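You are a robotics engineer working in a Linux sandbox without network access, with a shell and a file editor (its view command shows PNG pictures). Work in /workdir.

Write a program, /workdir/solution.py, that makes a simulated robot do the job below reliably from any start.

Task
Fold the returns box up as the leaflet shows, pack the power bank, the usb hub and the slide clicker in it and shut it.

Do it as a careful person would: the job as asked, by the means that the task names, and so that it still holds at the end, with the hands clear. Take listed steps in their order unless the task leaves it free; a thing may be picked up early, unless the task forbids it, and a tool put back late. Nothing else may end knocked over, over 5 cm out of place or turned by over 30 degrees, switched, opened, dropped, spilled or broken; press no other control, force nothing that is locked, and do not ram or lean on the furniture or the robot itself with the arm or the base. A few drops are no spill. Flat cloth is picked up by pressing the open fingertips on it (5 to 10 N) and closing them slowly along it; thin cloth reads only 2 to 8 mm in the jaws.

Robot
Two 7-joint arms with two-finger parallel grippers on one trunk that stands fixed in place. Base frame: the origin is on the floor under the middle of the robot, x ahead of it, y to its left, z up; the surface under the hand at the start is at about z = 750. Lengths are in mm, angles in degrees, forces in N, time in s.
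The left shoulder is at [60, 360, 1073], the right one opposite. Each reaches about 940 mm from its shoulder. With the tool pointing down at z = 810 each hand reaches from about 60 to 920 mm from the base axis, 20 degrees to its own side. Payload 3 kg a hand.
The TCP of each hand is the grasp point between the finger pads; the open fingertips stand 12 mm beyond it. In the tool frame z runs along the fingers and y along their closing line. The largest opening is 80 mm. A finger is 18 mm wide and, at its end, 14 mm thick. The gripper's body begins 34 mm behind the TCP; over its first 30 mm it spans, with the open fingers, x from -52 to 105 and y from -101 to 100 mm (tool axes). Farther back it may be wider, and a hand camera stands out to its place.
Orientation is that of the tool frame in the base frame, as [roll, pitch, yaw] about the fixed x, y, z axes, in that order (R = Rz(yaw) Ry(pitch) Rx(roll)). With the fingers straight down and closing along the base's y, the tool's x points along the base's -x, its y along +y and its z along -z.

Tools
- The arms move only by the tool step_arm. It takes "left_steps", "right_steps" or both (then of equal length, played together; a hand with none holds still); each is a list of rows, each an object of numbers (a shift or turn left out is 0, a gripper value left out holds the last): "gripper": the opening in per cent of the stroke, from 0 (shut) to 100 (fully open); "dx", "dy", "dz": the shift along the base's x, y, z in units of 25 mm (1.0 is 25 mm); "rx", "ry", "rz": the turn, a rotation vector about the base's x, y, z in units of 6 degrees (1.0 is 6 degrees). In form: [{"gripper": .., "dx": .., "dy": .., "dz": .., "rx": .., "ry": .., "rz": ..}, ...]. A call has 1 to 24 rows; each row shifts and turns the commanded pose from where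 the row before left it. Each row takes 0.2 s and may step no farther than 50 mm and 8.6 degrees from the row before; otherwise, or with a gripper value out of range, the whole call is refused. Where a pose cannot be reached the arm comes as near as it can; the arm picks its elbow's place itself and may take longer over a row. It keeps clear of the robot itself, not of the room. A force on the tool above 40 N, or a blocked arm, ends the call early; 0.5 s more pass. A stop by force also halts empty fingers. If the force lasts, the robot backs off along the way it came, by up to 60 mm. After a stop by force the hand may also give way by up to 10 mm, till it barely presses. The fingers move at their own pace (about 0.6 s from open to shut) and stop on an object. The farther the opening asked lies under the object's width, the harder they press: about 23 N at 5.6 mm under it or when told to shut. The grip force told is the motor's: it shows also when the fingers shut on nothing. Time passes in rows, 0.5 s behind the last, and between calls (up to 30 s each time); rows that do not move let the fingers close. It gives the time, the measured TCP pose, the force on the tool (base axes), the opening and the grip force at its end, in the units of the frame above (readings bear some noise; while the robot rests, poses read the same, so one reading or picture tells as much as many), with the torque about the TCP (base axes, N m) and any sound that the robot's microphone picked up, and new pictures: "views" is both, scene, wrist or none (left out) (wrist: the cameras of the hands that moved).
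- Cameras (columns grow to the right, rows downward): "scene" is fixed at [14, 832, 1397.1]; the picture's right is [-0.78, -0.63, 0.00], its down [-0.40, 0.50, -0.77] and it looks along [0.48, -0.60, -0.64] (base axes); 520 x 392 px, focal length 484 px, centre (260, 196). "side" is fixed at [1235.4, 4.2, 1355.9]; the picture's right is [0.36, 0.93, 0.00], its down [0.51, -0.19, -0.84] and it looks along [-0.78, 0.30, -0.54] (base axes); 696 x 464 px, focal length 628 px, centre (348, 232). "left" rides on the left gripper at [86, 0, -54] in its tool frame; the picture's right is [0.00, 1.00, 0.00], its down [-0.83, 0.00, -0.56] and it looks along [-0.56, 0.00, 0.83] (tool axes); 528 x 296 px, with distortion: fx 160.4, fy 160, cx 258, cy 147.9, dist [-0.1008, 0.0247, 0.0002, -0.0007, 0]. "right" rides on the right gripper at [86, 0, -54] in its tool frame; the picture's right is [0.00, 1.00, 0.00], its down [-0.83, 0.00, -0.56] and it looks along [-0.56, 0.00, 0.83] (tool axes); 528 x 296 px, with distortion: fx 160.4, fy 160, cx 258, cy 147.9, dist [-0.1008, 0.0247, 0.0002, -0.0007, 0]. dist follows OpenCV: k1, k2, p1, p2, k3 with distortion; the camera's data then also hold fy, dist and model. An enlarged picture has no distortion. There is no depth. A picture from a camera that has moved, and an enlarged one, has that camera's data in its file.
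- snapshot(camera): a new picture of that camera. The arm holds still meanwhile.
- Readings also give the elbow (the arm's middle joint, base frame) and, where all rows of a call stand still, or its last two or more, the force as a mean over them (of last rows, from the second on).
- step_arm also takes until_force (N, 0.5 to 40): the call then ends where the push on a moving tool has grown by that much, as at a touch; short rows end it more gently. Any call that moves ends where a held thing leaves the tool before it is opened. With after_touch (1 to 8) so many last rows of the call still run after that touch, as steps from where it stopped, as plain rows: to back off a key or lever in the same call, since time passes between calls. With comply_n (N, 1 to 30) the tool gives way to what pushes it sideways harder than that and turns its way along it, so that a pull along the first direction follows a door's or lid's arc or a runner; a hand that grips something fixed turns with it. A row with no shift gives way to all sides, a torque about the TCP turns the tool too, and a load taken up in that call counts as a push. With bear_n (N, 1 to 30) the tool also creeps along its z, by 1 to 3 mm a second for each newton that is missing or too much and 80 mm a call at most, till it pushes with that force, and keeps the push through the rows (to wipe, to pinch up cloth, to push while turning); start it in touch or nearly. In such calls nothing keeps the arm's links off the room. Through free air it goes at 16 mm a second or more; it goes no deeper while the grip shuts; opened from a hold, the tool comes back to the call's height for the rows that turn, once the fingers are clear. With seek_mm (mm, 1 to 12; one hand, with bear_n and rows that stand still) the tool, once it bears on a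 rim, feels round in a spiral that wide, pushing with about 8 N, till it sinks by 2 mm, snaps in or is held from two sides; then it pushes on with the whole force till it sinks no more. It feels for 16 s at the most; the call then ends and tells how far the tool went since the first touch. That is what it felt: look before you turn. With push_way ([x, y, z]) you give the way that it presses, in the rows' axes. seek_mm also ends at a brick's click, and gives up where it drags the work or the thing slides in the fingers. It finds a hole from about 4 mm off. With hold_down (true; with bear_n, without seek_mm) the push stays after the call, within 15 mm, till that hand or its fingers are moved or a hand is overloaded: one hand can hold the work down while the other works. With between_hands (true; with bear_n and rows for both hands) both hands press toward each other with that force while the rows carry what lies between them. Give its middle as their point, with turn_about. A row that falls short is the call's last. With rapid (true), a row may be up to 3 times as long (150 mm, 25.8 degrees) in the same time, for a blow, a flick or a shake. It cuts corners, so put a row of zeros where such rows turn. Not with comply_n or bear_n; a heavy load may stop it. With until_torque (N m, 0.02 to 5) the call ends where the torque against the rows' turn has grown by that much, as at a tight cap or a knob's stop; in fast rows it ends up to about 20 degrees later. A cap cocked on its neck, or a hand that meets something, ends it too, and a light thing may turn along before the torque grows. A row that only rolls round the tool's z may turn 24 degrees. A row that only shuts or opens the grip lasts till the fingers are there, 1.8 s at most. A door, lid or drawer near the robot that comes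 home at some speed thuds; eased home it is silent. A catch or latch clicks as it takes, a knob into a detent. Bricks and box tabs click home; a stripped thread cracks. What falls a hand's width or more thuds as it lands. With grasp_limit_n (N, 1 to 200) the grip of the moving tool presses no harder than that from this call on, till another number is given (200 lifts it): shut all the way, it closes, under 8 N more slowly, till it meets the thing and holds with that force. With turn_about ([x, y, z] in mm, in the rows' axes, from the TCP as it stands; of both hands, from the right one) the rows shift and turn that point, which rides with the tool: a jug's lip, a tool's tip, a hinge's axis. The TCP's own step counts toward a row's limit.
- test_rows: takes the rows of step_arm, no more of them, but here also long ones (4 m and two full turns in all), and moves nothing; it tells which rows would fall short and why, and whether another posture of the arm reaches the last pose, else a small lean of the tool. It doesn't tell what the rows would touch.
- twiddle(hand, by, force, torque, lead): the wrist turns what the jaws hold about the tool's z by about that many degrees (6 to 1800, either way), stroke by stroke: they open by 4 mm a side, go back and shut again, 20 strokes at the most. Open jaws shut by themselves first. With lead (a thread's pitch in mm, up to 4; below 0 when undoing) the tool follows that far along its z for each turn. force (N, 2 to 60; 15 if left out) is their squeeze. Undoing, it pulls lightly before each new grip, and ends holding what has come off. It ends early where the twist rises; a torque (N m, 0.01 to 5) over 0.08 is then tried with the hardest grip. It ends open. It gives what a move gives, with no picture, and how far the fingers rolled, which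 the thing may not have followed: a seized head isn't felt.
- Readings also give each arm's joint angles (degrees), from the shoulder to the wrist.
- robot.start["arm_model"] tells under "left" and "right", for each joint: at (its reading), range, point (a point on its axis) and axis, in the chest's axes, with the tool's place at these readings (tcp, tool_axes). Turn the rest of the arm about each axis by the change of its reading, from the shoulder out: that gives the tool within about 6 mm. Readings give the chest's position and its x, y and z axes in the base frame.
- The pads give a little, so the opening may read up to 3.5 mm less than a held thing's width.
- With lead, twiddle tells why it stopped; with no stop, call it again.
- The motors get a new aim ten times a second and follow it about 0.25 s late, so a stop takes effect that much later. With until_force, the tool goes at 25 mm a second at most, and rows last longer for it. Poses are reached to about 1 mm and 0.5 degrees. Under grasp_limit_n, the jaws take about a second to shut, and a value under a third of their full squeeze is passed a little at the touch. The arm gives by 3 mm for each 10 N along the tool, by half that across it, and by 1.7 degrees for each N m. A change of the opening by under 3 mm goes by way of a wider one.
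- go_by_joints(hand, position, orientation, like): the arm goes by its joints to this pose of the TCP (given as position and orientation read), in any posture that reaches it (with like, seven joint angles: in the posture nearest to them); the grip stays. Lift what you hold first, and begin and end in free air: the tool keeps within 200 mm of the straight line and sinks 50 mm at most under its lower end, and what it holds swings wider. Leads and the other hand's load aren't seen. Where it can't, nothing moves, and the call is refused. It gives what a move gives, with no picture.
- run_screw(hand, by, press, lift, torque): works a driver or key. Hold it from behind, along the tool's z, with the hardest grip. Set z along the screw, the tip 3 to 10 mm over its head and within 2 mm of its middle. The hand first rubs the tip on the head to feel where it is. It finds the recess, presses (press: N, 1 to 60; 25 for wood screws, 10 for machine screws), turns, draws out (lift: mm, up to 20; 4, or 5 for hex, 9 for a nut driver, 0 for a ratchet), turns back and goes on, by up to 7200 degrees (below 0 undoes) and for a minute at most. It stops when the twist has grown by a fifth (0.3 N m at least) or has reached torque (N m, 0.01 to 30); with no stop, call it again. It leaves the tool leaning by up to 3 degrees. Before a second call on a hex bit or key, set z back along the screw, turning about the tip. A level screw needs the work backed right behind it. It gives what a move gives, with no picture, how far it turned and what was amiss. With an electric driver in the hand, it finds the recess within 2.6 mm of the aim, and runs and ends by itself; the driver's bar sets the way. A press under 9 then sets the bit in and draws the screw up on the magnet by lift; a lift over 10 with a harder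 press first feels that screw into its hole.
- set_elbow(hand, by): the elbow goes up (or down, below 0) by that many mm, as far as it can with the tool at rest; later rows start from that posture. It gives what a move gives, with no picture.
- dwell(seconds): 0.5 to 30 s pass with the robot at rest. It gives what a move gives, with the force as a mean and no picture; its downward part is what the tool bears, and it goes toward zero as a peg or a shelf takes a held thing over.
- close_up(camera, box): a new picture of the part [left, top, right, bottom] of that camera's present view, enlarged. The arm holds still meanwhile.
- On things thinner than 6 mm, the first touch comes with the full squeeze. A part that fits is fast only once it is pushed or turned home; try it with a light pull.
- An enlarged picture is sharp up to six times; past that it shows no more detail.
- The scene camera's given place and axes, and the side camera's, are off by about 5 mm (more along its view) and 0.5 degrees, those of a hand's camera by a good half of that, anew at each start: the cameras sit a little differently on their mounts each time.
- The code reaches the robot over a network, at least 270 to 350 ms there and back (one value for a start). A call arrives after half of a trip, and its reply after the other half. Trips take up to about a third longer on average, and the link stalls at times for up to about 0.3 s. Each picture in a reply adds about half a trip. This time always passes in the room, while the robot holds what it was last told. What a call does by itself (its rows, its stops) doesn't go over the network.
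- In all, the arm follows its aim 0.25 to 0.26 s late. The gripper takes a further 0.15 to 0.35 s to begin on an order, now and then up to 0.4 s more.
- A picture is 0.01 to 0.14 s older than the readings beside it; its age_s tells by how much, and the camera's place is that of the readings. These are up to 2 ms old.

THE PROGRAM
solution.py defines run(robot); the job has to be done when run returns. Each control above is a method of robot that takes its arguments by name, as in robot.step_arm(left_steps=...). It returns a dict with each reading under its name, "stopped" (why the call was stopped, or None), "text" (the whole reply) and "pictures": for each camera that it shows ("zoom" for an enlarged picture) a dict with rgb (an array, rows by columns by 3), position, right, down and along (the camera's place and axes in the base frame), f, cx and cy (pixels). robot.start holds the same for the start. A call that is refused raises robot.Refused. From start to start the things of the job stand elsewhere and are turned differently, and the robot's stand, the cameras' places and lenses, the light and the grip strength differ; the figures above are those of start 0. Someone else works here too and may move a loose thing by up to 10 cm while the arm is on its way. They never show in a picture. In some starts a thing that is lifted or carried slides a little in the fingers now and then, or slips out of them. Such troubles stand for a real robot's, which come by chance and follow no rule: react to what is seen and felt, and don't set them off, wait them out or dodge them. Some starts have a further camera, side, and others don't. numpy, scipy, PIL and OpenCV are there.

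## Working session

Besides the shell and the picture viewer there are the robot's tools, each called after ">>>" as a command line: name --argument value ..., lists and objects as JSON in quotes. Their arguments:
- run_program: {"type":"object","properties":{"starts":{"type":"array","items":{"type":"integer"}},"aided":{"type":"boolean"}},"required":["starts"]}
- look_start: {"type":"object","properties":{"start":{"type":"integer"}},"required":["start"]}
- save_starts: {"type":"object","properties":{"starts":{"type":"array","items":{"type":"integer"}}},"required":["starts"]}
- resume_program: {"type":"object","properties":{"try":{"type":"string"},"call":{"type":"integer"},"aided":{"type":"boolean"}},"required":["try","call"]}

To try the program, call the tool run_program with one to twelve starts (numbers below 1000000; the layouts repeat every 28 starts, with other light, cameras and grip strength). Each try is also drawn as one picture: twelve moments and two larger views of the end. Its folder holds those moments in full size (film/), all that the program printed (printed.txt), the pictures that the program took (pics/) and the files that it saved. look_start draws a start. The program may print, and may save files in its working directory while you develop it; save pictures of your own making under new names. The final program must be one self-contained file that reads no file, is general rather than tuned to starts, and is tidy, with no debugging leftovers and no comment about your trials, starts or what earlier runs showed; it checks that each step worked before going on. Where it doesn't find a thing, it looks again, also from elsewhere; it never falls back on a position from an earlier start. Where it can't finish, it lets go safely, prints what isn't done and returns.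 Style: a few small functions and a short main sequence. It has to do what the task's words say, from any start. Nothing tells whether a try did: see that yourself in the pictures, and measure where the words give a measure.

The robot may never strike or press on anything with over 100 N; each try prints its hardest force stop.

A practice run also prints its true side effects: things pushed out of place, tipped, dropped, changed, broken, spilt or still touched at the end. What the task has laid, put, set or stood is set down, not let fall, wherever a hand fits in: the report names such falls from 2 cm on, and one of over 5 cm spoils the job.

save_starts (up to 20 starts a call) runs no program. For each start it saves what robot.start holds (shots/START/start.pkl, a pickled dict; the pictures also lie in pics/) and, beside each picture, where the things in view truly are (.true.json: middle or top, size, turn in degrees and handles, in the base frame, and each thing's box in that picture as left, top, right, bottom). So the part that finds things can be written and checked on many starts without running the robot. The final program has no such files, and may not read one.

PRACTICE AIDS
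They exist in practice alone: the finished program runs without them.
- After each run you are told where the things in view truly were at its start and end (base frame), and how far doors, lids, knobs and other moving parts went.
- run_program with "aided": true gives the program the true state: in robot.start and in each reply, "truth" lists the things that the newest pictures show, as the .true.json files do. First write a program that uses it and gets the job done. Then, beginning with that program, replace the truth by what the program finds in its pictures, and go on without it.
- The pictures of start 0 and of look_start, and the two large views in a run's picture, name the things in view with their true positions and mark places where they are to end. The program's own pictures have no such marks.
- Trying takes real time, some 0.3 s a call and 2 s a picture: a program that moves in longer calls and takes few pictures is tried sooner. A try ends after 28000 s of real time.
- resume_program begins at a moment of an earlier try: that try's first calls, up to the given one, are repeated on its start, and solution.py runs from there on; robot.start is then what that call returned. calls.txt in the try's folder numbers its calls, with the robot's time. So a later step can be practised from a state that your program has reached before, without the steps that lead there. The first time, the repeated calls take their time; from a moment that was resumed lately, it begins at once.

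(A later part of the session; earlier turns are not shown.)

>>> run_program --starts '[1088,1089,1090,1091]'

```text
start 1088: the program ran to its end; ended at 1309 s after 480 calls; force stops 0; side effects: none; picture: runs/090_start1088/film.png
truly, at the start (base frame, mm): returns box middle [517.0, 209.0, 751.0], turned -1.0 degrees; power bank middle [454.0, -59.0, 760.0], turned -23.0 degrees; returns box inside top [517.0, 211.0, 753.0], turned -1.0 degrees; usb hub middle [738.0, -119.0, 759.0], turned -50.0 degrees; slide clicker middle [552.0, -175.0, 760.0], turned 75.0 degrees; returns box right back ear middle [647.0, 308.0, 751.0], turned to 0.0 degrees (shut 90.0, open 0.0); returns box right side middle [644.0, 206.0, 751.0], turned to 0.0 degrees (shut 90.0, open 0.0); returns box back wall middle [520.0, 311.0, 751.0], turned to -0.0 degrees (shut 90.0, open 0.0); returns box inner wall middle [513.0, 50.0, 751.0], turned to -0.0 degrees (shut 90.0, open 0.0); returns box wall top middle [514.0, 78.0, 751.0], turned to -0.0 degrees (shut 90.0, open 0.0); returns box right lid wing middle [639.0, 409.0, 751.0], turned to 0.0 degrees (shut 90.0, open 0.0); returns box right front ear middle [641.0, 103.0, 751.0], turned to -0.0 degrees (shut 90.0, open 0.0); returns box lid middle [522.0, 408.0, 751.0], turned to 0.0 degrees (shut 90.0, open 0.0); returns box front wall middle [514.0, 107.0, 751.0], turned to -0.0 degrees (shut 90.0, open 0.0); returns box left back ear middle [393.0, 314.0, 751.0], turned to 0.0 degrees (shut 90.0, open 0.0); returns box left side middle [390.0, 212.0, 751.0], turned to 0.0 degrees (shut 90.0, open 0.0)
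truly, at the end (base frame, mm): returns box middle [435.0, -1.0, 751.0], turned -90.0 degrees; power bank middle [441.0, 64.0, 763.0], turned -90.0 degrees; returns box inside top [437.0, -1.0, 753.0], turned -90.0 degrees; usb hub middle [441.0, 3.0, 762.0], turned 180.0 degrees; slide clicker middle [439.0, -53.0, 763.0], turned 89.0 degrees; returns box right lid wing middle [436.0, -99.0, 783.0], turned to 88.0 degrees (shut 90.0, open 0.0); returns box right side middle [435.0, -102.0, 777.0], turned to 89.9 degrees (shut 90.0, open 0.0); returns box right back ear middle [508.0, -74.0, 777.0], turned to 90.0 degrees (shut 90.0, open 0.0); returns box right front ear middle [362.0, -73.0, 777.0], turned to 89.6 degrees (shut 90.0, open 0.0); returns box lid middle [440.0, -1.0, 803.0], turned to 89.3 degrees (shut 90.0, open 0.0); returns box wall top middle [362.0, -1.0, 803.0], turned to 85.4 degrees (shut 90.0, open 0.0); returns box lid flap middle [373.0, -1.0, 782.0], turned to 103.3 degrees (shut 90.0, open 0.0); returns box back wall middle [512.0, -1.0, 777.0], turned to 90.5 degrees (shut 90.0, open 0.0); returns box inner wall middle [366.0, -1.0, 778.0], turned to 93.8 degrees (shut 90.0, open 0.0); returns box front wall middle [359.0, -1.0, 777.0], turned to 89.5 degrees (shut 90.0, open 0.0)
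truly, parts that move: returns box right back ear turns from 90 (shut) to 0 (open) degrees: 0 at the start, -50.6 to 150.5 on the way, 90 at the end; returns box right side turns from 90 (shut) to 0 (open) degrees: 0 at the start, 0 to 152.3 on the way, 89.9 at the end; returns box back wall turns from 90 (shut) to 0 (open) degrees: -0 at the start, -1.2 to 90.5 on the way, 90.5 at the end; returns box inner wall turns from 90 (shut) to 0 (open) degrees: -0 at the start, -0 to 109.6 on the way, 93.8 at the end; returns box wall top turns from 90 (shut) to 0 (open) degrees: -0 at the start, -0.2 to 98.2 on the way, 85.4 at the end; returns box right lid wing turns from 90 (shut) to 0 (open) degrees: 0 at the start, -0.1 to 102.8 on the way, 88 at the end; returns box right front ear turns from 90 (shut) to 0 (open) degrees: -0 at the start, -50.7 to 151.1 on the way, 89.6 at the end; returns box lid turns from 90 (shut) to 0 (open) degrees: 0 at the start, -0.1 to 89.3 on the way, 89.3 at the end
The box is folded up, packed and shut.

start 1089: the program ran to its end; ended at 1293 s after 469 calls; force stops 0; side effects: none; picture: runs/090_start1089/film.png
truly, at the start (base frame, mm): returns box middle [696.0, 160.0, 751.0], turned -4.0 degrees; power bank middle [496.0, -156.0, 760.0], turned 93.0 degrees; returns box inside top [696.0, 162.0, 753.0], turned -4.0 degrees; usb hub middle [600.0, -107.0, 759.0], turned 64.0 degrees; slide clicker middle [767.0, -113.0, 760.0], turned -3.0 degrees; returns box left back ear middle [576.0, 270.0, 751.0], turned to 0.0 degrees (shut 90.0, open 0.0); returns box left side middle [569.0, 169.0, 751.0], turned to 0.0 degrees (shut 90.0, open 0.0); returns box left lid wing middle [593.0, 370.0, 751.0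], turned to 0.0 degrees (shut 90.0, open 0.0); returns box back wall middle [703.0, 262.0, 751.0], turned to -0.0 degrees (shut 90.0, open 0.0); returns box left front ear middle [563.0, 66.0, 751.0], turned to -0.0 degrees (shut 90.0, open 0.0); returns box lid middle [709.0, 359.0, 751.0], turned to 0.0 degrees (shut 90.0, open 0.0); returns box front wall middle [689.0, 58.0, 751.0], turned to -0.0 degrees (shut 90.0, open 0.0); returns box lid flap middle [716.0, 451.0, 751.0], turned to 0.0 degrees (shut 90.0, open 0.0); returns box wall top middle [688.0, 29.0, 751.0], turned to -0.0 degrees (shut 90.0, open 0.0); returns box inner wall middle [686.0, 1.0, 751.0], turned to -0.0 degrees (shut 90.0, open 0.0); returns box right back ear middle [830.0, 253.0, 751.0], turned to 0.0 degrees (shut 90.0, open 0.0)
truly, at the end (base frame, mm): returns box middle [540.0, 3.0, 751.0], turned -89.0 degrees; power bank middle [544.0, 66.0, 763.0], turned 91.0 degrees; returns box inside top [542.0, 3.0, 753.0], turned -89.0 degrees; usb hub middle [545.0, 7.0, 762.0], turned 1.0 degrees; slide clicker middle [546.0, -50.0, 763.0], turned -89.0 degrees; returns box right lid wing middle [544.0, -94.0, 782.0], turned to 87.9 degrees (shut 90.0, open 0.0); returns box right side middle [543.0, -98.0, 777.0], turned to 89.7 degrees (shut 90.0, open 0.0); returns box right front ear middle [469.0, -71.0, 777.0], turned to 89.6 degrees (shut 90.0, open 0.0); returns box wall top middle [467.0, 2.0, 803.0], turned to 86.0 degrees (shut 90.0, open 0.0); returns box lid middle [545.0, 3.0, 801.0], turned to 90.5 degrees (shut 90.0, open 0.0); returns box right back ear middle [615.0, -68.0, 777.0], turned to 90.0 degrees (shut 90.0, open 0.0); returns box lid flap middle [479.0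, 2.0, 780.0], turned to 103.3 degrees (shut 90.0, open 0.0); returns box inner wall middle [471.0, 2.0, 778.0], turned to 93.2 degrees (shut 90.0, open 0.0); returns box front wall middle [464.0, 2.0, 777.0], turned to 89.4 degrees (shut 90.0, open 0.0)
truly, parts that move: returns box left back ear turns from 90 (shut) to 0 (open) degrees: 0 at the start, -52.4 to 150.9 on the way, 90 at the end; returns box left side turns from 90 (shut) to 0 (open) degrees: 0 at the start, -0.2 to 152.8 on the way, 89.9 at the end; returns box left lid wing turns from 90 (shut) to 0 (open) degrees: 0 at the start, 0 to 105.5 on the way, 88 at the end; returns box back wall turns from 90 (shut) to 0 (open) degrees: -0 at the start, -0.5 to 44 on the way, 38.8 at the end; returns box left front ear turns from 90 (shut) to 0 (open) degrees: -0 at the start, -52.5 to 150.8 on the way, 89.6 at the end; returns box lid turns from 90 (shut) to 0 (open) degrees: 0 at the start, -0.1 to 90.5 on the way, 90.5 at the end; returns box front wall turns from 90 (shut) to 0 (open) degrees: -0 at the start, -1.4 to 90.5 on the way, 89.4 at the end; returns box lid flap turns from 90 (shut) to 0 (open) degrees: 0 at the start, 0 to 172 on the way, 103.3 at the end
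The box is folded up, packed and shut.

start 1090: the program ran to its end; ended at 1299 s after 462 calls; force stops 0; side effects: none; picture: runs/090_start1090/film.png
truly, at the start (base frame, mm): returns box middle [570.0, 178.0, 751.0], turned 9.0 degrees; power bank middle [748.0, -195.0, 760.0], turned 5.0 degrees; returns box inside top [569.0, 180.0, 753.0], turned 9.0 degrees; usb hub middle [556.0, -276.0, 759.0], turned 86.0 degrees; slide clicker middle [556.0, -96.0, 760.0], turned 58.0 degrees; returns box right side middle [695.0, 198.0, 751.0], turned to 0.0 degrees (shut 90.0, open 0.0); returns box back wall middle [554.0, 279.0, 751.0], turned to -0.0 degrees (shut 90.0, open 0.0); returns box right back ear middle [679.0, 298.0, 751.0], turned to 0.0 degrees (shut 90.0, open 0.0); returns box front wall middle [585.0, 77.0, 751.0], turned to -0.0 degrees (shut 90.0, open 0.0); returns box right front ear middle [711.0, 97.0, 751.0], turned to -0.0 degrees (shut 90.0, open 0.0); returns box wall top middle [590.0, 49.0, 751.0], turned to -0.0 degrees (shut 90.0, open 0.0); returns box lid middle [539.0, 375.0, 751.0], turned to 0.0 degrees (shut 90.0, open 0.0); returns box right lid wing middle [654.0, 396.0, 751.0], turned to 0.0 degrees (shut 90.0, open 0.0); returns box left side middle [444.0, 159.0, 751.0], turned to 0.0 degrees (shut 90.0, open 0.0); returns box left back ear middle [428.0, 260.0, 751.0], turned to 0.0 degrees (shut 90.0, open 0.0); returns box inner wall middle [594.0, 21.0, 751.0], turned to -0.0 degrees (shut 90.0, open 0.0)
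truly, at the end (base frame, mm): returns box middle [539.0, -1.0, 751.0], turned -90.0 degrees; power bank middle [544.0, 61.0, 763.0], turned -91.0 degrees; returns box inside top [541.0, -1.0, 753.0], turned -90.0 degrees; usb hub middle [547.0, 3.0, 762.0], turned -1.0 degrees; slide clicker middle [540.0, -54.0, 763.0], turned 89.0 degrees; returns box right lid wing middle [541.0, -98.0, 783.0], turned to 87.8 degrees (shut 90.0, open 0.0); returns box right side middle [540.0, -103.0, 777.0], turned to 89.2 degrees (shut 90.0, open 0.0); returns box right front ear middle [466.0, -74.0, 777.0], turned to 89.6 degrees (shut 90.0, open 0.0); returns box wall top middle [466.0, -1.0, 803.0], turned to 84.7 degrees (shut 90.0, open 0.0); returns box lid middle [544.0, -1.0, 802.0], turned to 89.6 degrees (shut 90.0, open 0.0); returns box right back ear middle [612.0, -74.0, 777.0], turned to 90.5 degrees (shut 90.0, open 0.0); returns box lid flap middle [477.0, -1.0, 782.0], turned to 103.3 degrees (shut 90.0, open 0.0); returns box inner wall middle [469.0, -1.0, 778.0], turned to 94.4 degrees (shut 90.0, open 0.0); returns box front wall middle [462.0, -1.0, 777.0], turned to 89.5 degrees (shut 90.0, open 0.0)
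truly, parts that move: returns box right side turns from 90 (shut) to 0 (open) degrees: 0 at the start, 0 to 147.1 on the way, 89.2 at the end; returns box back wall turns from 90 (shut) to 0 (open) degrees: -0 at the start, -1.4 to 44.1 on the way, 39.1 at the end; returns box right back ear turns from 90 (shut) to 0 (open) degrees: 0 at the start, -29.4 to 151.5 on the way, 90.5 at the end; returns box front wall turns from 90 (shut) to 0 (open) degrees: -0 at the start, -0.9 to 90.5 on the way, 89.5 at the end; returns box right front ear turns from 90 (shut) to 0 (open) degrees: -0 at the start, -29.4 to 151.3 on the way, 89.6 at the end; returns box wall top turns from 90 (shut) to 0 (open) degrees: -0 at the start, -0.2 to 98.2 on the way, 84.7 at the end; returns box lid turns from 90 (shut) to 0 (open) degrees: 0 at the start, -0.1 to 89.6 on the way, 89.6 at the end; returns box right lid wing turns from 90 (shut) to 0 (open) degrees: 0 at the start, -0.1 to 98.4 on the way, 87.8 at the end
The box is folded up, packed and shut.

start 1091: the program ran to its end; ended at 1372 s after 488 calls; force stops 0; side effects: none; picture: runs/090_start1091/film.png
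truly, at the start (base frame, mm): returns box middle [568.0, 173.0, 751.0], turned 18.0 degrees; power bank middle [525.0, -84.0, 760.0], turned 13.0 degrees; returns box inside top [567.0, 174.0, 753.0], turned 18.0 degrees; usb hub middle [836.0, -21.0, 759.0], turned 110.0 degrees; slide clicker middle [683.0, -94.0, 760.0], turned -177.0 degrees; returns box back wall middle [535.0, 270.0, 751.0], turned to -0.0 degrees (shut 90.0, open 0.0); returns box left side middle [447.0, 132.0, 751.0], turned to 0.0 degrees (shut 90.0, open 0.0); returns box left back ear middle [415.0, 229.0, 751.0], turned to 0.0 degrees (shut 90.0, open 0.0); returns box front wall middle [600.0, 75.0, 751.0], turned to -0.0 degrees (shut 90.0, open 0.0); returns box left front ear middle [479.0, 35.0, 751.0], turned to -0.0 degrees (shut 90.0, open 0.0); returns box lid middle [505.0, 362.0, 751.0], turned to -0.0 degrees (shut 90.0, open 0.0); returns box wall top middle [609.0, 48.0, 751.0], turned to -0.0 degrees (shut 90.0, open 0.0); returns box right side middle [688.0, 213.0, 751.0], turned to 0.0 degrees (shut 90.0, open 0.0); returns box left lid wing middle [393.0, 328.0, 751.0], turned to 0.0 degrees (shut 90.0, open 0.0); returns box right back ear middle [656.0, 309.0, 751.0], turned to 0.0 degrees (shut 90.0, open 0.0); returns box inner wall middle [618.0, 21.0, 751.0], turned to -0.0 degrees (shut 90.0, open 0.0)
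truly, at the end (base frame, mm): returns box middle [538.0, 3.0, 751.0], turned -90.0 degrees; power bank middle [543.0, 66.0, 763.0], turned -90.0 degrees; returns box inside top [540.0, 3.0, 753.0], turned -90.0 degrees; usb hub middle [542.0, 7.0, 762.0], turned 0.0 degrees; slide clicker middle [543.0, -50.0, 763.0], turned 90.0 degrees; returns box right lid wing middle [539.0, -95.0, 782.0], turned to 87.8 degrees (shut 90.0, open 0.0); returns box right side middle [538.0, -99.0, 777.0], turned to 89.2 degrees (shut 90.0, open 0.0); returns box right front ear middle [465.0, -70.0, 777.0], turned to 89.6 degrees (shut 90.0, open 0.0); returns box wall top middle [464.0, 2.0, 803.0], turned to 85.0 degrees (shut 90.0, open 0.0); returns box lid middle [542.0, 3.0, 802.0], turned to 90.0 degrees (shut 90.0, open 0.0); returns box right back ear middle [611.0, -71.0, 777.0], turned to 90.0 degrees (shut 90.0, open 0.0); returns box lid flap middle [476.0, 3.0, 781.0], turned to 103.3 degrees (shut 90.0, open 0.0); returns box inner wall middle [468.0, 3.0, 778.0], turned to 94.2 degrees (shut 90.0, open 0.0); returns box front wall middle [461.0, 2.0, 777.0], turned to 89.5 degrees (shut 90.0, open 0.0)
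truly, parts that move: returns box back wall turns from 90 (shut) to 0 (open) degrees: -0 at the start, -1.5 to 44.2 on the way, 38.8 at the end; returns box left side turns from 90 (shut) to 0 (open) degrees: 0 at the start, 0 to 151.8 on the way, 89.9 at the end; returns box left back ear turns from 90 (shut) to 0 (open) degrees: 0 at the start, -48.7 to 150.9 on the way, 90 at the end; returns box front wall turns from 90 (shut) to 0 (open) degrees: -0 at the start, -0.9 to 90.5 on the way, 89.5 at the end; returns box left front ear turns from 90 (shut) to 0 (open) degrees: -0 at the start, -48.8 to 151.5 on the way, 89.6 at the end; returns box lid turns from 90 (shut) to 0 (open) degrees: -0 at the start, -0.4 to 90 on the way, 90 at the end; returns box wall top turns from 90 (shut) to 0 (open) degrees: -0 at the start, -7.3 to 98 on the way, 85 at the end; returns box right side turns from 90 (shut) to 0 (open) degrees: 0 at the start, 0 to 148 on the way, 89.2 at the end
The box is folded up, packed and shut.
```

```bash
cd /workdir && sed -n 450,880p solution.py
```

```text
            part = (view.outline(solids, 3 if scale == 1 else 1) - mask) * view.weight
            part = cv2.resize(part, None, fx=1 / scale, fy=1 / scale, interpolation=cv2.INTER_AREA)
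            parts.append(cv2.GaussianBlur(part, (0, 0), 1).ravel() * (0.4 * scale))
        return np.concatenate(parts)

    def cost(self, values):
        return np.sum(self.misfit(values, 2) ** 2)

    def refine(self, values, spreads, steps, scales):
        """Gauss-Newton from coarse to fine; each value is held near its start by its spread."""
        start, values, free = values, values.copy(), np.flatnonzero(spreads)
        weights = np.diag(1 / spreads[free] ** 2)
        for scale in scales:
            nudges = np.diag(steps * math.sqrt(scale))[free]
            slopes = np.array([(self.misfit(values + nudge, scale) - self.misfit(values - nudge, scale)) / (2 * nudge.sum())
                               for nudge in nudges])
            for _ in range(4):
                pull = slopes @ self.misfit(values, scale) + weights @ (values - start)[free]
                values[free] -= np.linalg.solve(slopes @ slopes.T + weights, pull)
        return values

    def match(self, values, rim):
        """From 0 to 1: how much more the masks are set inside the outline than outside, within that share of its size."""
        shares = np.zeros((2, 2))
        for view, mask in zip(self.views, self.masks):
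            inside = view.outline(self.model(values), 1)
            band = np.ones((2 * int(rim * math.sqrt(inside.sum())) + 5,) * 2)
            sides = inside - cv2.erode(inside, band), cv2.dilate(inside, band) - inside
            shares += [((side * view.clear * mask).sum(), (side * view.clear).sum()) for side in sides]
        within, without = shares[:, 0] / (shares[:, 1] + 50)
        return within - without


def fit_box(views, box, angles):
    """The box near this one that the views show, and how well; some creases may have moved, to about these angles."""
    def model(values):
        return box.changed(dict(zip(angles, values[3:])), Frame(*values[:3]))

    fit = Fit(views, [view.card() for view in views], lambda values: model(values).solids())
    values, count = np.r_[box.origin[:2], box.yaw, list(angles.values())], len(angles)
    undone = np.r_[0, 0, 0, [box[name] - angle for name, angle in angles.items()]]
    steps = np.r_[0.7, 0.7, 0.25, [1.5] * count]
    values = fit.refine(values, np.r_[60, 60, 20, [0] * count], steps, (24, 16, 8, 4))
    values = min((values + share * undone for share in np.arange(0, 1.1, 0.125)), key=fit.cost)
    for crease in np.eye(3 + count)[3:]:
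        values = values + crease * min(range(-100, 30, 10), key=lambda by: fit.cost(values + by * crease) + abs(by) / 3)
    values = fit.refine(values, np.r_[60, 60, 20, [8] * count], steps, (4, 2, 1, 1))
    return model(values), fit.match(values, 0.04)


def outcomes(box, angles):
    """Guesses for fit_box: a half-open box can rock over, and a lid that was tucked in can spring up again."""
    if box["back wall"] > 60:
        sprung = {"back wall": 40, "lid": 35, "near wing": 58, "far wing": 58}
        return (box, angles), (box.changed(sprung), sprung)
    if box["back wall"] > 15:
        angles = {name: box[name] for name in ("back wall", "lid")} | angles
        return (box, angles), (box.rocked(), angles)
    return ((box, angles),)


def fit_item(views, item, place, floor=0):
    fit = Fit(views, [view.like(item) for view in views], lambda values: [item_solid(item, Frame(*values), floor)])
    values = fit.refine(np.r_[place.origin[:2], place.yaw], vec(30, 30, 30), vec(0.5, 0.5, 1), (8, 4, 2, 1))
    return Frame(*values), fit.match(values, 0.14)


def calibrate(views, box, cameras):
    """Finds the two cameras' errors from views of the flat blank."""
    def model(values):
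        for camera, error in zip(cameras, values[3:].reshape(2, 7)):
            camera.error = error
        return Box(*values[:3]).solids()

    spreads = np.r_[20, 20, 10, [3, 3, 4, 0.4, 0.4, 0.4, 0.01] * 2]
    steps = np.r_[0.7, 0.7, 0.25, [0.7, 0.7, 1.5, 0.1, 0.1, 0.2, 0.002] * 2]
    fit = Fit(views, [view.card() for view in views], model)
    model(fit.refine(np.r_[box.origin[:2], box.yaw, np.zeros(14)], spreads, steps, (6, 2, 1)))


class Eyes:
    """Looks with the hands' cameras, and knows the table's near edge and where the things were last seen."""

    def __init__(self, arms):
        self.arms, self.cameras = arms, {hand: Camera() for hand in HANDS}
        self.edge, self.box, self.places = None, Box(0, 0, 0), {}

    def shoot(self, hand, points=None):
        """An enlarged picture of these points, or of all that the hand's camera sees."""
        frame = vec(10, 0, 518, 285)
        if points is not None:
            pose = self.arms.pose(hand)
            local = ((points - pose.point) @ pose.axes - CAMERA) @ CAMERA_AXES
            pixels = 160 * local[:, :2] / local[:, 2:] + (258, 148)
            frame = np.clip(np.r_[pixels.min(0) - 12, pixels.max(0) + 12], (0, 0, 60, 40), (468, 256, 528, 296))
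        reply = self.arms.call("close_up", camera=hand, box=frame.round().astype(int).tolist())
        return View(self.cameras[hand], reply["pictures"]["zoom"])

    def surveys(self):
        """Wide views of the table, and again from elsewhere for as long as they are asked for."""
        for x in (530, 620, 450):
            self.arms.travel(self.box.height() + 40, exact=False, left=looking(vec(x, 540, 1170), vec(x, 300, TABLE)),
                             right=looking(vec(x, -430, 1110), vec(x, -230, TABLE)))
            views = [self.shoot(hand) for hand in HANDS]
            self.arms.travel(exact=False, right=looking(vec(x, -200, 1110), vec(x, 0, TABLE)))
            yield views + [self.shoot("right")]

    def spot(self, views, item, where=None):
        """Notes where the views show the item, on the table or in that part of the grid; true if they do."""
        if where is None:
            where = (GRID[..., 0] > self.edge - 20) & (GRID[..., 1] < 400)
        score, place = search(views, [view.like(item) for view in views], [item_solid(item, Frame(0, 0, 0))],
                              range(-30, 150, 10), 15, where)
        if score > 0.45:
            self.places[item.name] = place
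        return score > 0.45

    def spot_box(self, views, guess, angles):
        """Notes where the views show a box like this one, turned by up to a right angle; true if they do."""
        shape = guess.changed(angles, Frame(0, 0, 0))
        masks = [view.card() for view in views]
        _, place = search(views, masks, shape.solids(), guess.yaw + np.arange(-88, 89, 8), shape.height() / 3)
        box, match = fit_box(views, guess.changed(place=place), angles)
        if match > 0.5:
            self.box = guess.changed(place=box)
        return match > 0.5

    def find_all(self):
        for views in self.surveys():
            self.edge = table_edge(views)
            if all([self.spot_box(views, Box(0, 0, 0), {})] + [self.spot(views, item) for item in ITEMS]):
                return
        raise Trouble("the blank or an item is not to be seen")

    def floor(self, place):
        """How high above the table an item lies at that place: in the tray it lies on the card."""
        return 3 if self.box["wall top"] > 45 and self.box.holds(place.origin[None]) else 0

    def find(self, item):
        """Looks for the item in the tray and on the table, and notes where its neighbours lie now."""
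        if self.box["wall top"] > 45 and item in self.packed():
            return
        loose = [other for other in ITEMS if other is item or not self.floor(self.places[other.name])]
        for views in self.surveys():
            if item in [other for other in loose if self.spot(views, other)]:
                return
        raise Trouble(f"the {item.name} is not to be seen")

    def from_home(self, angles):
        """Both hands go to their places beside the box and take a picture of it."""
        corners = np.vstack(self.box.solids() + self.box.changed(angles).solids())
        middle = (corners.min(0) + corners.max(0)) / 2
        cameras = {"left": vec(440, 520, 1170), "right": vec(440, -340, 1170)}
        poses = {hand: looking(camera, middle + (camera - middle) * (0.12, 0.12, 0)) for hand, camera in cameras.items()}
        over = max(90, corners[:, 2].max() - TABLE + 40)
        try:
            self.arms.travel(over, exact=False, **poses)
        except Trouble:
            self.arms.back_off()
            for hand in HANDS:
                self.arms.travel(over, exact=False, **{hand: poses[hand]})
        self.arms.unwind()
        return [self.shoot(hand, corners) for hand in HANDS]

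    def look(self, angles=None):
        """Measures the box anew, after a step that should have brought some creases to these angles."""
        angles = angles or {}
        for _ in range(3):
            views = self.from_home(angles)
            box, match = max((fit_box(views, *guess) for guess in outcomes(self.box, angles)), key=lambda fit: fit[1])
            if match > 0.6:
                far, self.box = np.linalg.norm(box.origin - self.box.origin) > 25, box
                if not far:
                    return
            elif not any(self.spot_box(views, *guess) for views in self.surveys() for guess in outcomes(self.box, angles)):
                break
        raise Trouble("the box is not to be seen as it should be")

    def calibrate(self):
        views = []
        for hand in HANDS:
            for u in (-120, 120):
                self.arms.travel(exact=False, **{hand: looking(self.box.point(u, 60, 370), self.box.point(-u / 20, 60, 0))})
                views.append(self.shoot(hand, np.vstack(self.box.solids())))
            home = self.from_home({})
        calibrate(views + home, self.box, self.cameras.values())
        self.look()

    def packed(self):
        """The items that a look from above shows lying in the tray."""
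        self.arms.travel(exact=False, right=looking(self.box.point(0, -70, 330), self.box.point(0, 0, 0)))
        views = [self.shoot("right", self.box.solids()[0])]
        tray = (abs(self.box.local(GRID))[..., :2] < (SIDE, WALL)).all(-1)
        return [item for item in ITEMS
                if self.spot(views, item, tray) and self.box.holds(item_solid(item, self.places[item.name]))]


# ---------------------------------------------------------------- ways to handle card

OVER_TIPPED = 190  # A height that clears the box when it lies tipped back.


def press(arms, box, hand, u, v, axes, gap=80, force=18, level=3):
    """Holds the card down with the fingertips."""
    on = box.touch((u, v, level), axes, gap, -Z)
    if box.tipped:
        arms.travel(OVER_TIPPED, **{hand: on.shifted(40 * Z)})
        arms.move(mm=4, **{hand: on.shifted(7 * Z)})
    else:
        arms.travel(**{hand: on.shifted(7 * Z)})
    arms.move(mm=1.5, rest=2, **{hand: on.shifted(-4 * Z)})
    arms.bear(hand, force)
    if arms.pose(hand).point[2] < on.point[2] - 5:
        raise Trouble("the fingertips missed the card")


def pinch(arms, hand, pose, gap=50, grip=HARD, over=80):
    """Straddles an upright panel from above and shuts on it."""
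    arms.travel(over, **{hand: pose.opened(gap)})
    closing = [pose.opened(g) for g in (50, 38, 26, 16, 8, 0) if g < gap]
    arms.move(rest=2 if grip == HARD else 6, grip=grip, **{hand: closing})
    if not 1 < arms.gap(hand) < 15:
        raise Trouble("the panel is not in the fingers")


def sweep(crease, length, angle, lean, gap, yaw=180, deep=14, bite=0):
    """The pose whose fingers' sides hold a panel at that angle; the crease's x points outward."""
    along, under, finger = cos_sin(angle), cos_sin(angle - 90), cos_sin(90 - lean)
    x, z = (length - bite) * along + 1.5 * under - deep * (finger if angle < 90 - lean else along)
    axes = upright(yaw, (lean, 0))
    return crease.tip((x, 0, z + 1.5), axes, gap, edge=-9 * np.sign(axes[0, 0]))


def fold(arms, hand, crease, length, start, top, gap, leans, yaw=180, overhangs=False, hold=25):
    """Takes a panel by its raised or overhanging edge, bends it to `top` and holds it there to set the crease."""
    def at(angle, bite=0):
        lean = np.interp(angle, [100, 150], leans)
        room = length * cos_sin(angle)[1] - 2.5 - 18 * cos_sin(lean)[1]
        return sweep(crease, length, angle, lean, gap, yaw, 14 if overhangs or angle > 45 else min(14, room), bite)

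    if start < 40:
        arms.travel(62, **{hand: at(start, -10).shifted(6 * Z)})
        arms.move(mm=2, rest=1, **{hand: [at(start, -10), at(start, 2)]})
    else:
        start -= 15
        arms.travel(75, **{hand: at(start, -3)})
    angle = min(top + 4, 162)
    rise = [at(a, max(0, 1 - (a - start) / 15)) for a in np.arange(start + 3, angle - 2, 4)]
    arms.move(rest=2, **{hand: rise + [at(angle)]})
    for _ in range(3):
        step = at(top + 1).point - at(top).point
        short = (at(top).point - arms.pose(hand).point) @ step / (step @ step)
        if short < 1.5:
            break
        angle += min(5, short)
        arms.move(mm=2, rest=2, **{hand: at(angle)})
    arms.wait(hold)
    arms.move(**{hand: [at(a) for a in np.arange(top - 5, top / 2 - 6, -6)]})


def slide_blank(arms, box, goal):
    """Slides the flat blank over the table under both hands' fingertips."""
    def at(share, height):
        place = box.toward(goal, share)
        return {"left": place.tip((40, 200, height), upright(-90), 0),
                "right": place.tip((-72, -160, height), upright(90), 0)}

    arms.travel(50, **at(0, 10))
    arms.move(mm=1.5, rest=2, **at(0, -1))
    arms.follow([at(share, -1) for share in (0.25, 0.5, 0.75, 1)], mm=1.4)
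    arms.move(mm=5, **at(1, 20))


def slide_tray(arms, box, goal):
    """Takes the tray by its front wall and slides it to the goal."""
    def at(share):
        return box.toward(goal, share).tip((0, -73, 34), upright(180), 0)

    pinch(arms, "right", at(0), 40)
    count = int(abs(goal.yaw - box.yaw) + np.linalg.norm(goal.origin - box.origin) / 2) // 5 + 3
    arms.move(right=[at(share).shifted(Z) for share in np.linspace(0, 1, count)] + [at(1)])
    arms.let_go("right", 36)


# ---------------------------------------------------------------- folding the box up

def raise_far_panels(arms, box):
    """Pins the far side and far wing and tilts the rest of the blank, which leaves both raised."""
    def at(angle, bite):
        return sweep(box.child(SIDE, 10, 180), 254.6, angle, 25, 70, bite=bite)

    press(arms, box, "left", 124, 150, upright(-180, (8, 0)), force=20)
    arms.travel(right=at(0, -10))
    arms.move(mm=2, rest=1, right=at(0, 1))
    arms.move(right=[at(a, 2) for a in [1, 2, 3, 4.5, *range(6, 45, 2)]])
    arms.wait(8)
    arms.move(right=[at(a, 2) for a in np.linspace(44, 21, 7)])
    arms.move(right=[at(a, 0) for a in np.linspace(19, 0, 8)] + [at(0, -10)],
              left=[arms.aim["left"].shifted(z * Z) for z in range(5, 50, 5)])


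def fold_near_side(arms, box):
    press(arms, box, "left", 60, 45, upright(-90, (0, 25)), gap=40, force=21)
    fold(arms, "right", box.child(-SIDE, -10, 180), 51.4, box["near side"], 151, 70, (25, 10), overhangs=True)


def fold_far_side(arms, box):
    press(arms, box, "right", -55, -20, upright(0, (0, -15)), gap=40, force=20)
    fold(arms, "left", box.child(SIDE, 10), 51.4, box["far side"], 151, 70, (8, 10), yaw=0)


def fold_ear(arms, box, hand, side, end, start):
    """Pinches an ear of an upright side and swings it in."""
    def at(angle):
        cos, sin = cos_sin(angle)
        return box.tip((side * (SIDE - 50 * sin), end * (EAR + 50 * cos), 29), upright(end * (side * angle - 90)), 0)

    pinch(arms, hand, at(start))
    arms.move(**{hand: [at(a) for a in np.linspace(start, 151, 25)[1:]]})
    arms.wait(20)
    arms.move(**{hand: [at(a) for a in np.linspace(151, 90, 9)[1:]]})
    arms.let_go(hand, 30)


def fold_ears(arms, box, hand, end):
    for side, name in ((1, "far"), (-1, "near")):
        angle = box[f"{name} {'front' if end < 0 else 'back'} ear"]
        if angle < 60:
            fold_ear(arms, box, hand, side, end, angle)


def fold_front_ears(arms, box):
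    press(arms, box, "left", 0, 215, upright(-90), force=16)
    fold_ears(arms, box, "right", -1)


def fold_back_ears(arms, box):
    press(arms, box, "right", 0, -165, upright(90, (0, -15)), force=16)
    fold_ears(arms, box, "left", 1)


def raise_front(arms, box):
    """Tips the tray back by its far side to get behind the front strip's edge, and raises that."""
    wall = box.tip((SIDE, 42, 25), upright(-90, (0, 20)), 0)

    def tipped(angle):
        return wall.swung(box.point(0, WALL, 1.5), -box.axes[:, 0], angle)

    def at(angle, bite=0):
        return sweep(box.child(25, -WALL, -90), 107.5, angle, 20, 80, deep=17, bite=bite)

    pinch(arms, "left", wall)
    arms.move(left=[tipped(a) for a in np.linspace(0, 9, 5)])
    arms.travel(right=at(14, -12))
    arms.move(mm=2, rest=1, right=at(14, 2.5))
    arms.move(left=[tipped(a) for a in np.linspace(9, 0, 7)], right=[at(a, 2.5) for a in np.linspace(14, 21, 7)])
    arms.move(rest=3, right=[at(a, max(0, 2.5 - (a - 21) / 15)) for a in np.linspace(24, 82, 17)])
    arms.move(right=[at(a) for a in np.linspace(80, 38, 7)] + [at(38, -20)])
    arms.let_go("left", 50)


def strip_way(angle):
    """The v and z of the way in which a panel of the front strip points, when turned up by this angle."""
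    return cos_sin(180 - angle)


def jaws(box, inner, lean, gap):
    """The hand astride the front wall, leaning toward the lid, with its inner fingertip at that v and z."""
    return box.tip((0, *(inner - cos_sin(-lean) * gap / 2)), upright(0, (0, lean)), gap)


def behind(box, wall):
    """The inner finger's back against the end of the strip when the front wall stands at this angle."""
    inner = wall + box["wall top"] + box["inner wall"]
    end = HIGH * strip_way(wall) + 6.8 * strip_way(wall + box["wall top"]) + 49.6 * strip_way(inner)
    v, z = end + 1.5 * strip_way(inner - 90) - 13.5 * strip_way(max(90, inner))
    return box.tip((0, v - WALL - 48, z), upright(0), 60)


def astride(box, wall, gap=80, clear=0):
    """The outer fingertip behind the top of the front wall when that stands at this angle."""
    top = vec(-WALL - clear, 1.5) + HIGH * strip_way(wall) + 1.5 * strip_way(wall - 90)
    return jaws(box, top - 13 * strip_way(max(66, wall)) + gap * cos_sin(32), -32, gap)


def rolling(box, angle, gap):
    """The inner fingertip on the inner wall when that points at this angle."""
    crease = vec(np.interp(angle, [150, 190], [-WALL - 12, -WALL]), 52.6) + 6.8 * strip_way(min(188, angle / 2 + 75))
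    pad = crease + np.interp(angle, [195, 235], [35, 41]) * strip_way(angle) + 0.5 * strip_way(angle - 90)
    return jaws(box, pad, np.interp(angle, [216, 243], [0, 20]), gap)


def squeezing(box, gap):
    """The leaning hand with its outer finger on the upright front wall."""
    return jaws(box, vec(-86.8, 28.5) + gap * cos_sin(-20), 20, gap)


def roll_front(arms, box):
    """Pushes the front wall up from however it stands, rolls the inner wall over the ears and locks it."""
    start, bend = box["front wall"], box["wall top"] + box["inner wall"]
    press(arms, box, "left", 0, 180, upright(-90, (0, 20)), force=20)
    if start > 80:
        arms.travel(right=squeezing(box, 36).opened(52))
    elif bend > 75:
        arms.travel(120, right=astride(box, start, clear=16))
        arms.move(mm=3, rest=3, right=[astride(box, a) for a in np.linspace(start, 90, 4)]
                  + [astride(box, 90, gap) for gap in range(75, 38, -6)])
        arms.move(mm=2, deg=2.5, rest=3, right=[rolling(box, a, 39) for a in (218, 225, 231, 237, 243)])
    else:
        arms.travel(120, right=behind(box, start - 8))
        arms.move(rest=1, right=[behind(box, a) for a in np.linspace(start, 86, 9)]
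                  + [rolling(box, a, 60) for a in np.arange(90 + max(0, bend), 196, 7)])
        arms.move(mm=2, deg=2.5, rest=3,
                  right=[rolling(box, a, np.interp(a, [195, 229], [60, 39.5])) for a in range(201, 244, 7)])
    if arms.force("right")[2] < 10:
        arms.correct("right")
    pinch_tabs(arms, box)


def squeeze(arms, box, push):
    """Shuts the jaws on the rolled wall bit by bit, the hand following with that push; true if it came together."""
    arms.move(mm=3, rest=1, right=squeezing(box, arms.gap("right")).opened(None))
    gap, give, inward = 100, 0, box.axes[:, 1]
    while 17.5 < arms.gap("right") < gap - 1.5:
        gap = arms.gap("right")
        give += (arms.force("right") @ inward - push) / 4
        goal = squeezing(box, max(gap - 7, 18)).shifted(give * inward)
        with suppress(Slip):
            arms.move(mm=1.5, rest=4, right=goal.opened(gap - 9 if gap > 25 else 0))
    return arms.gap("right") <= 17.5
```

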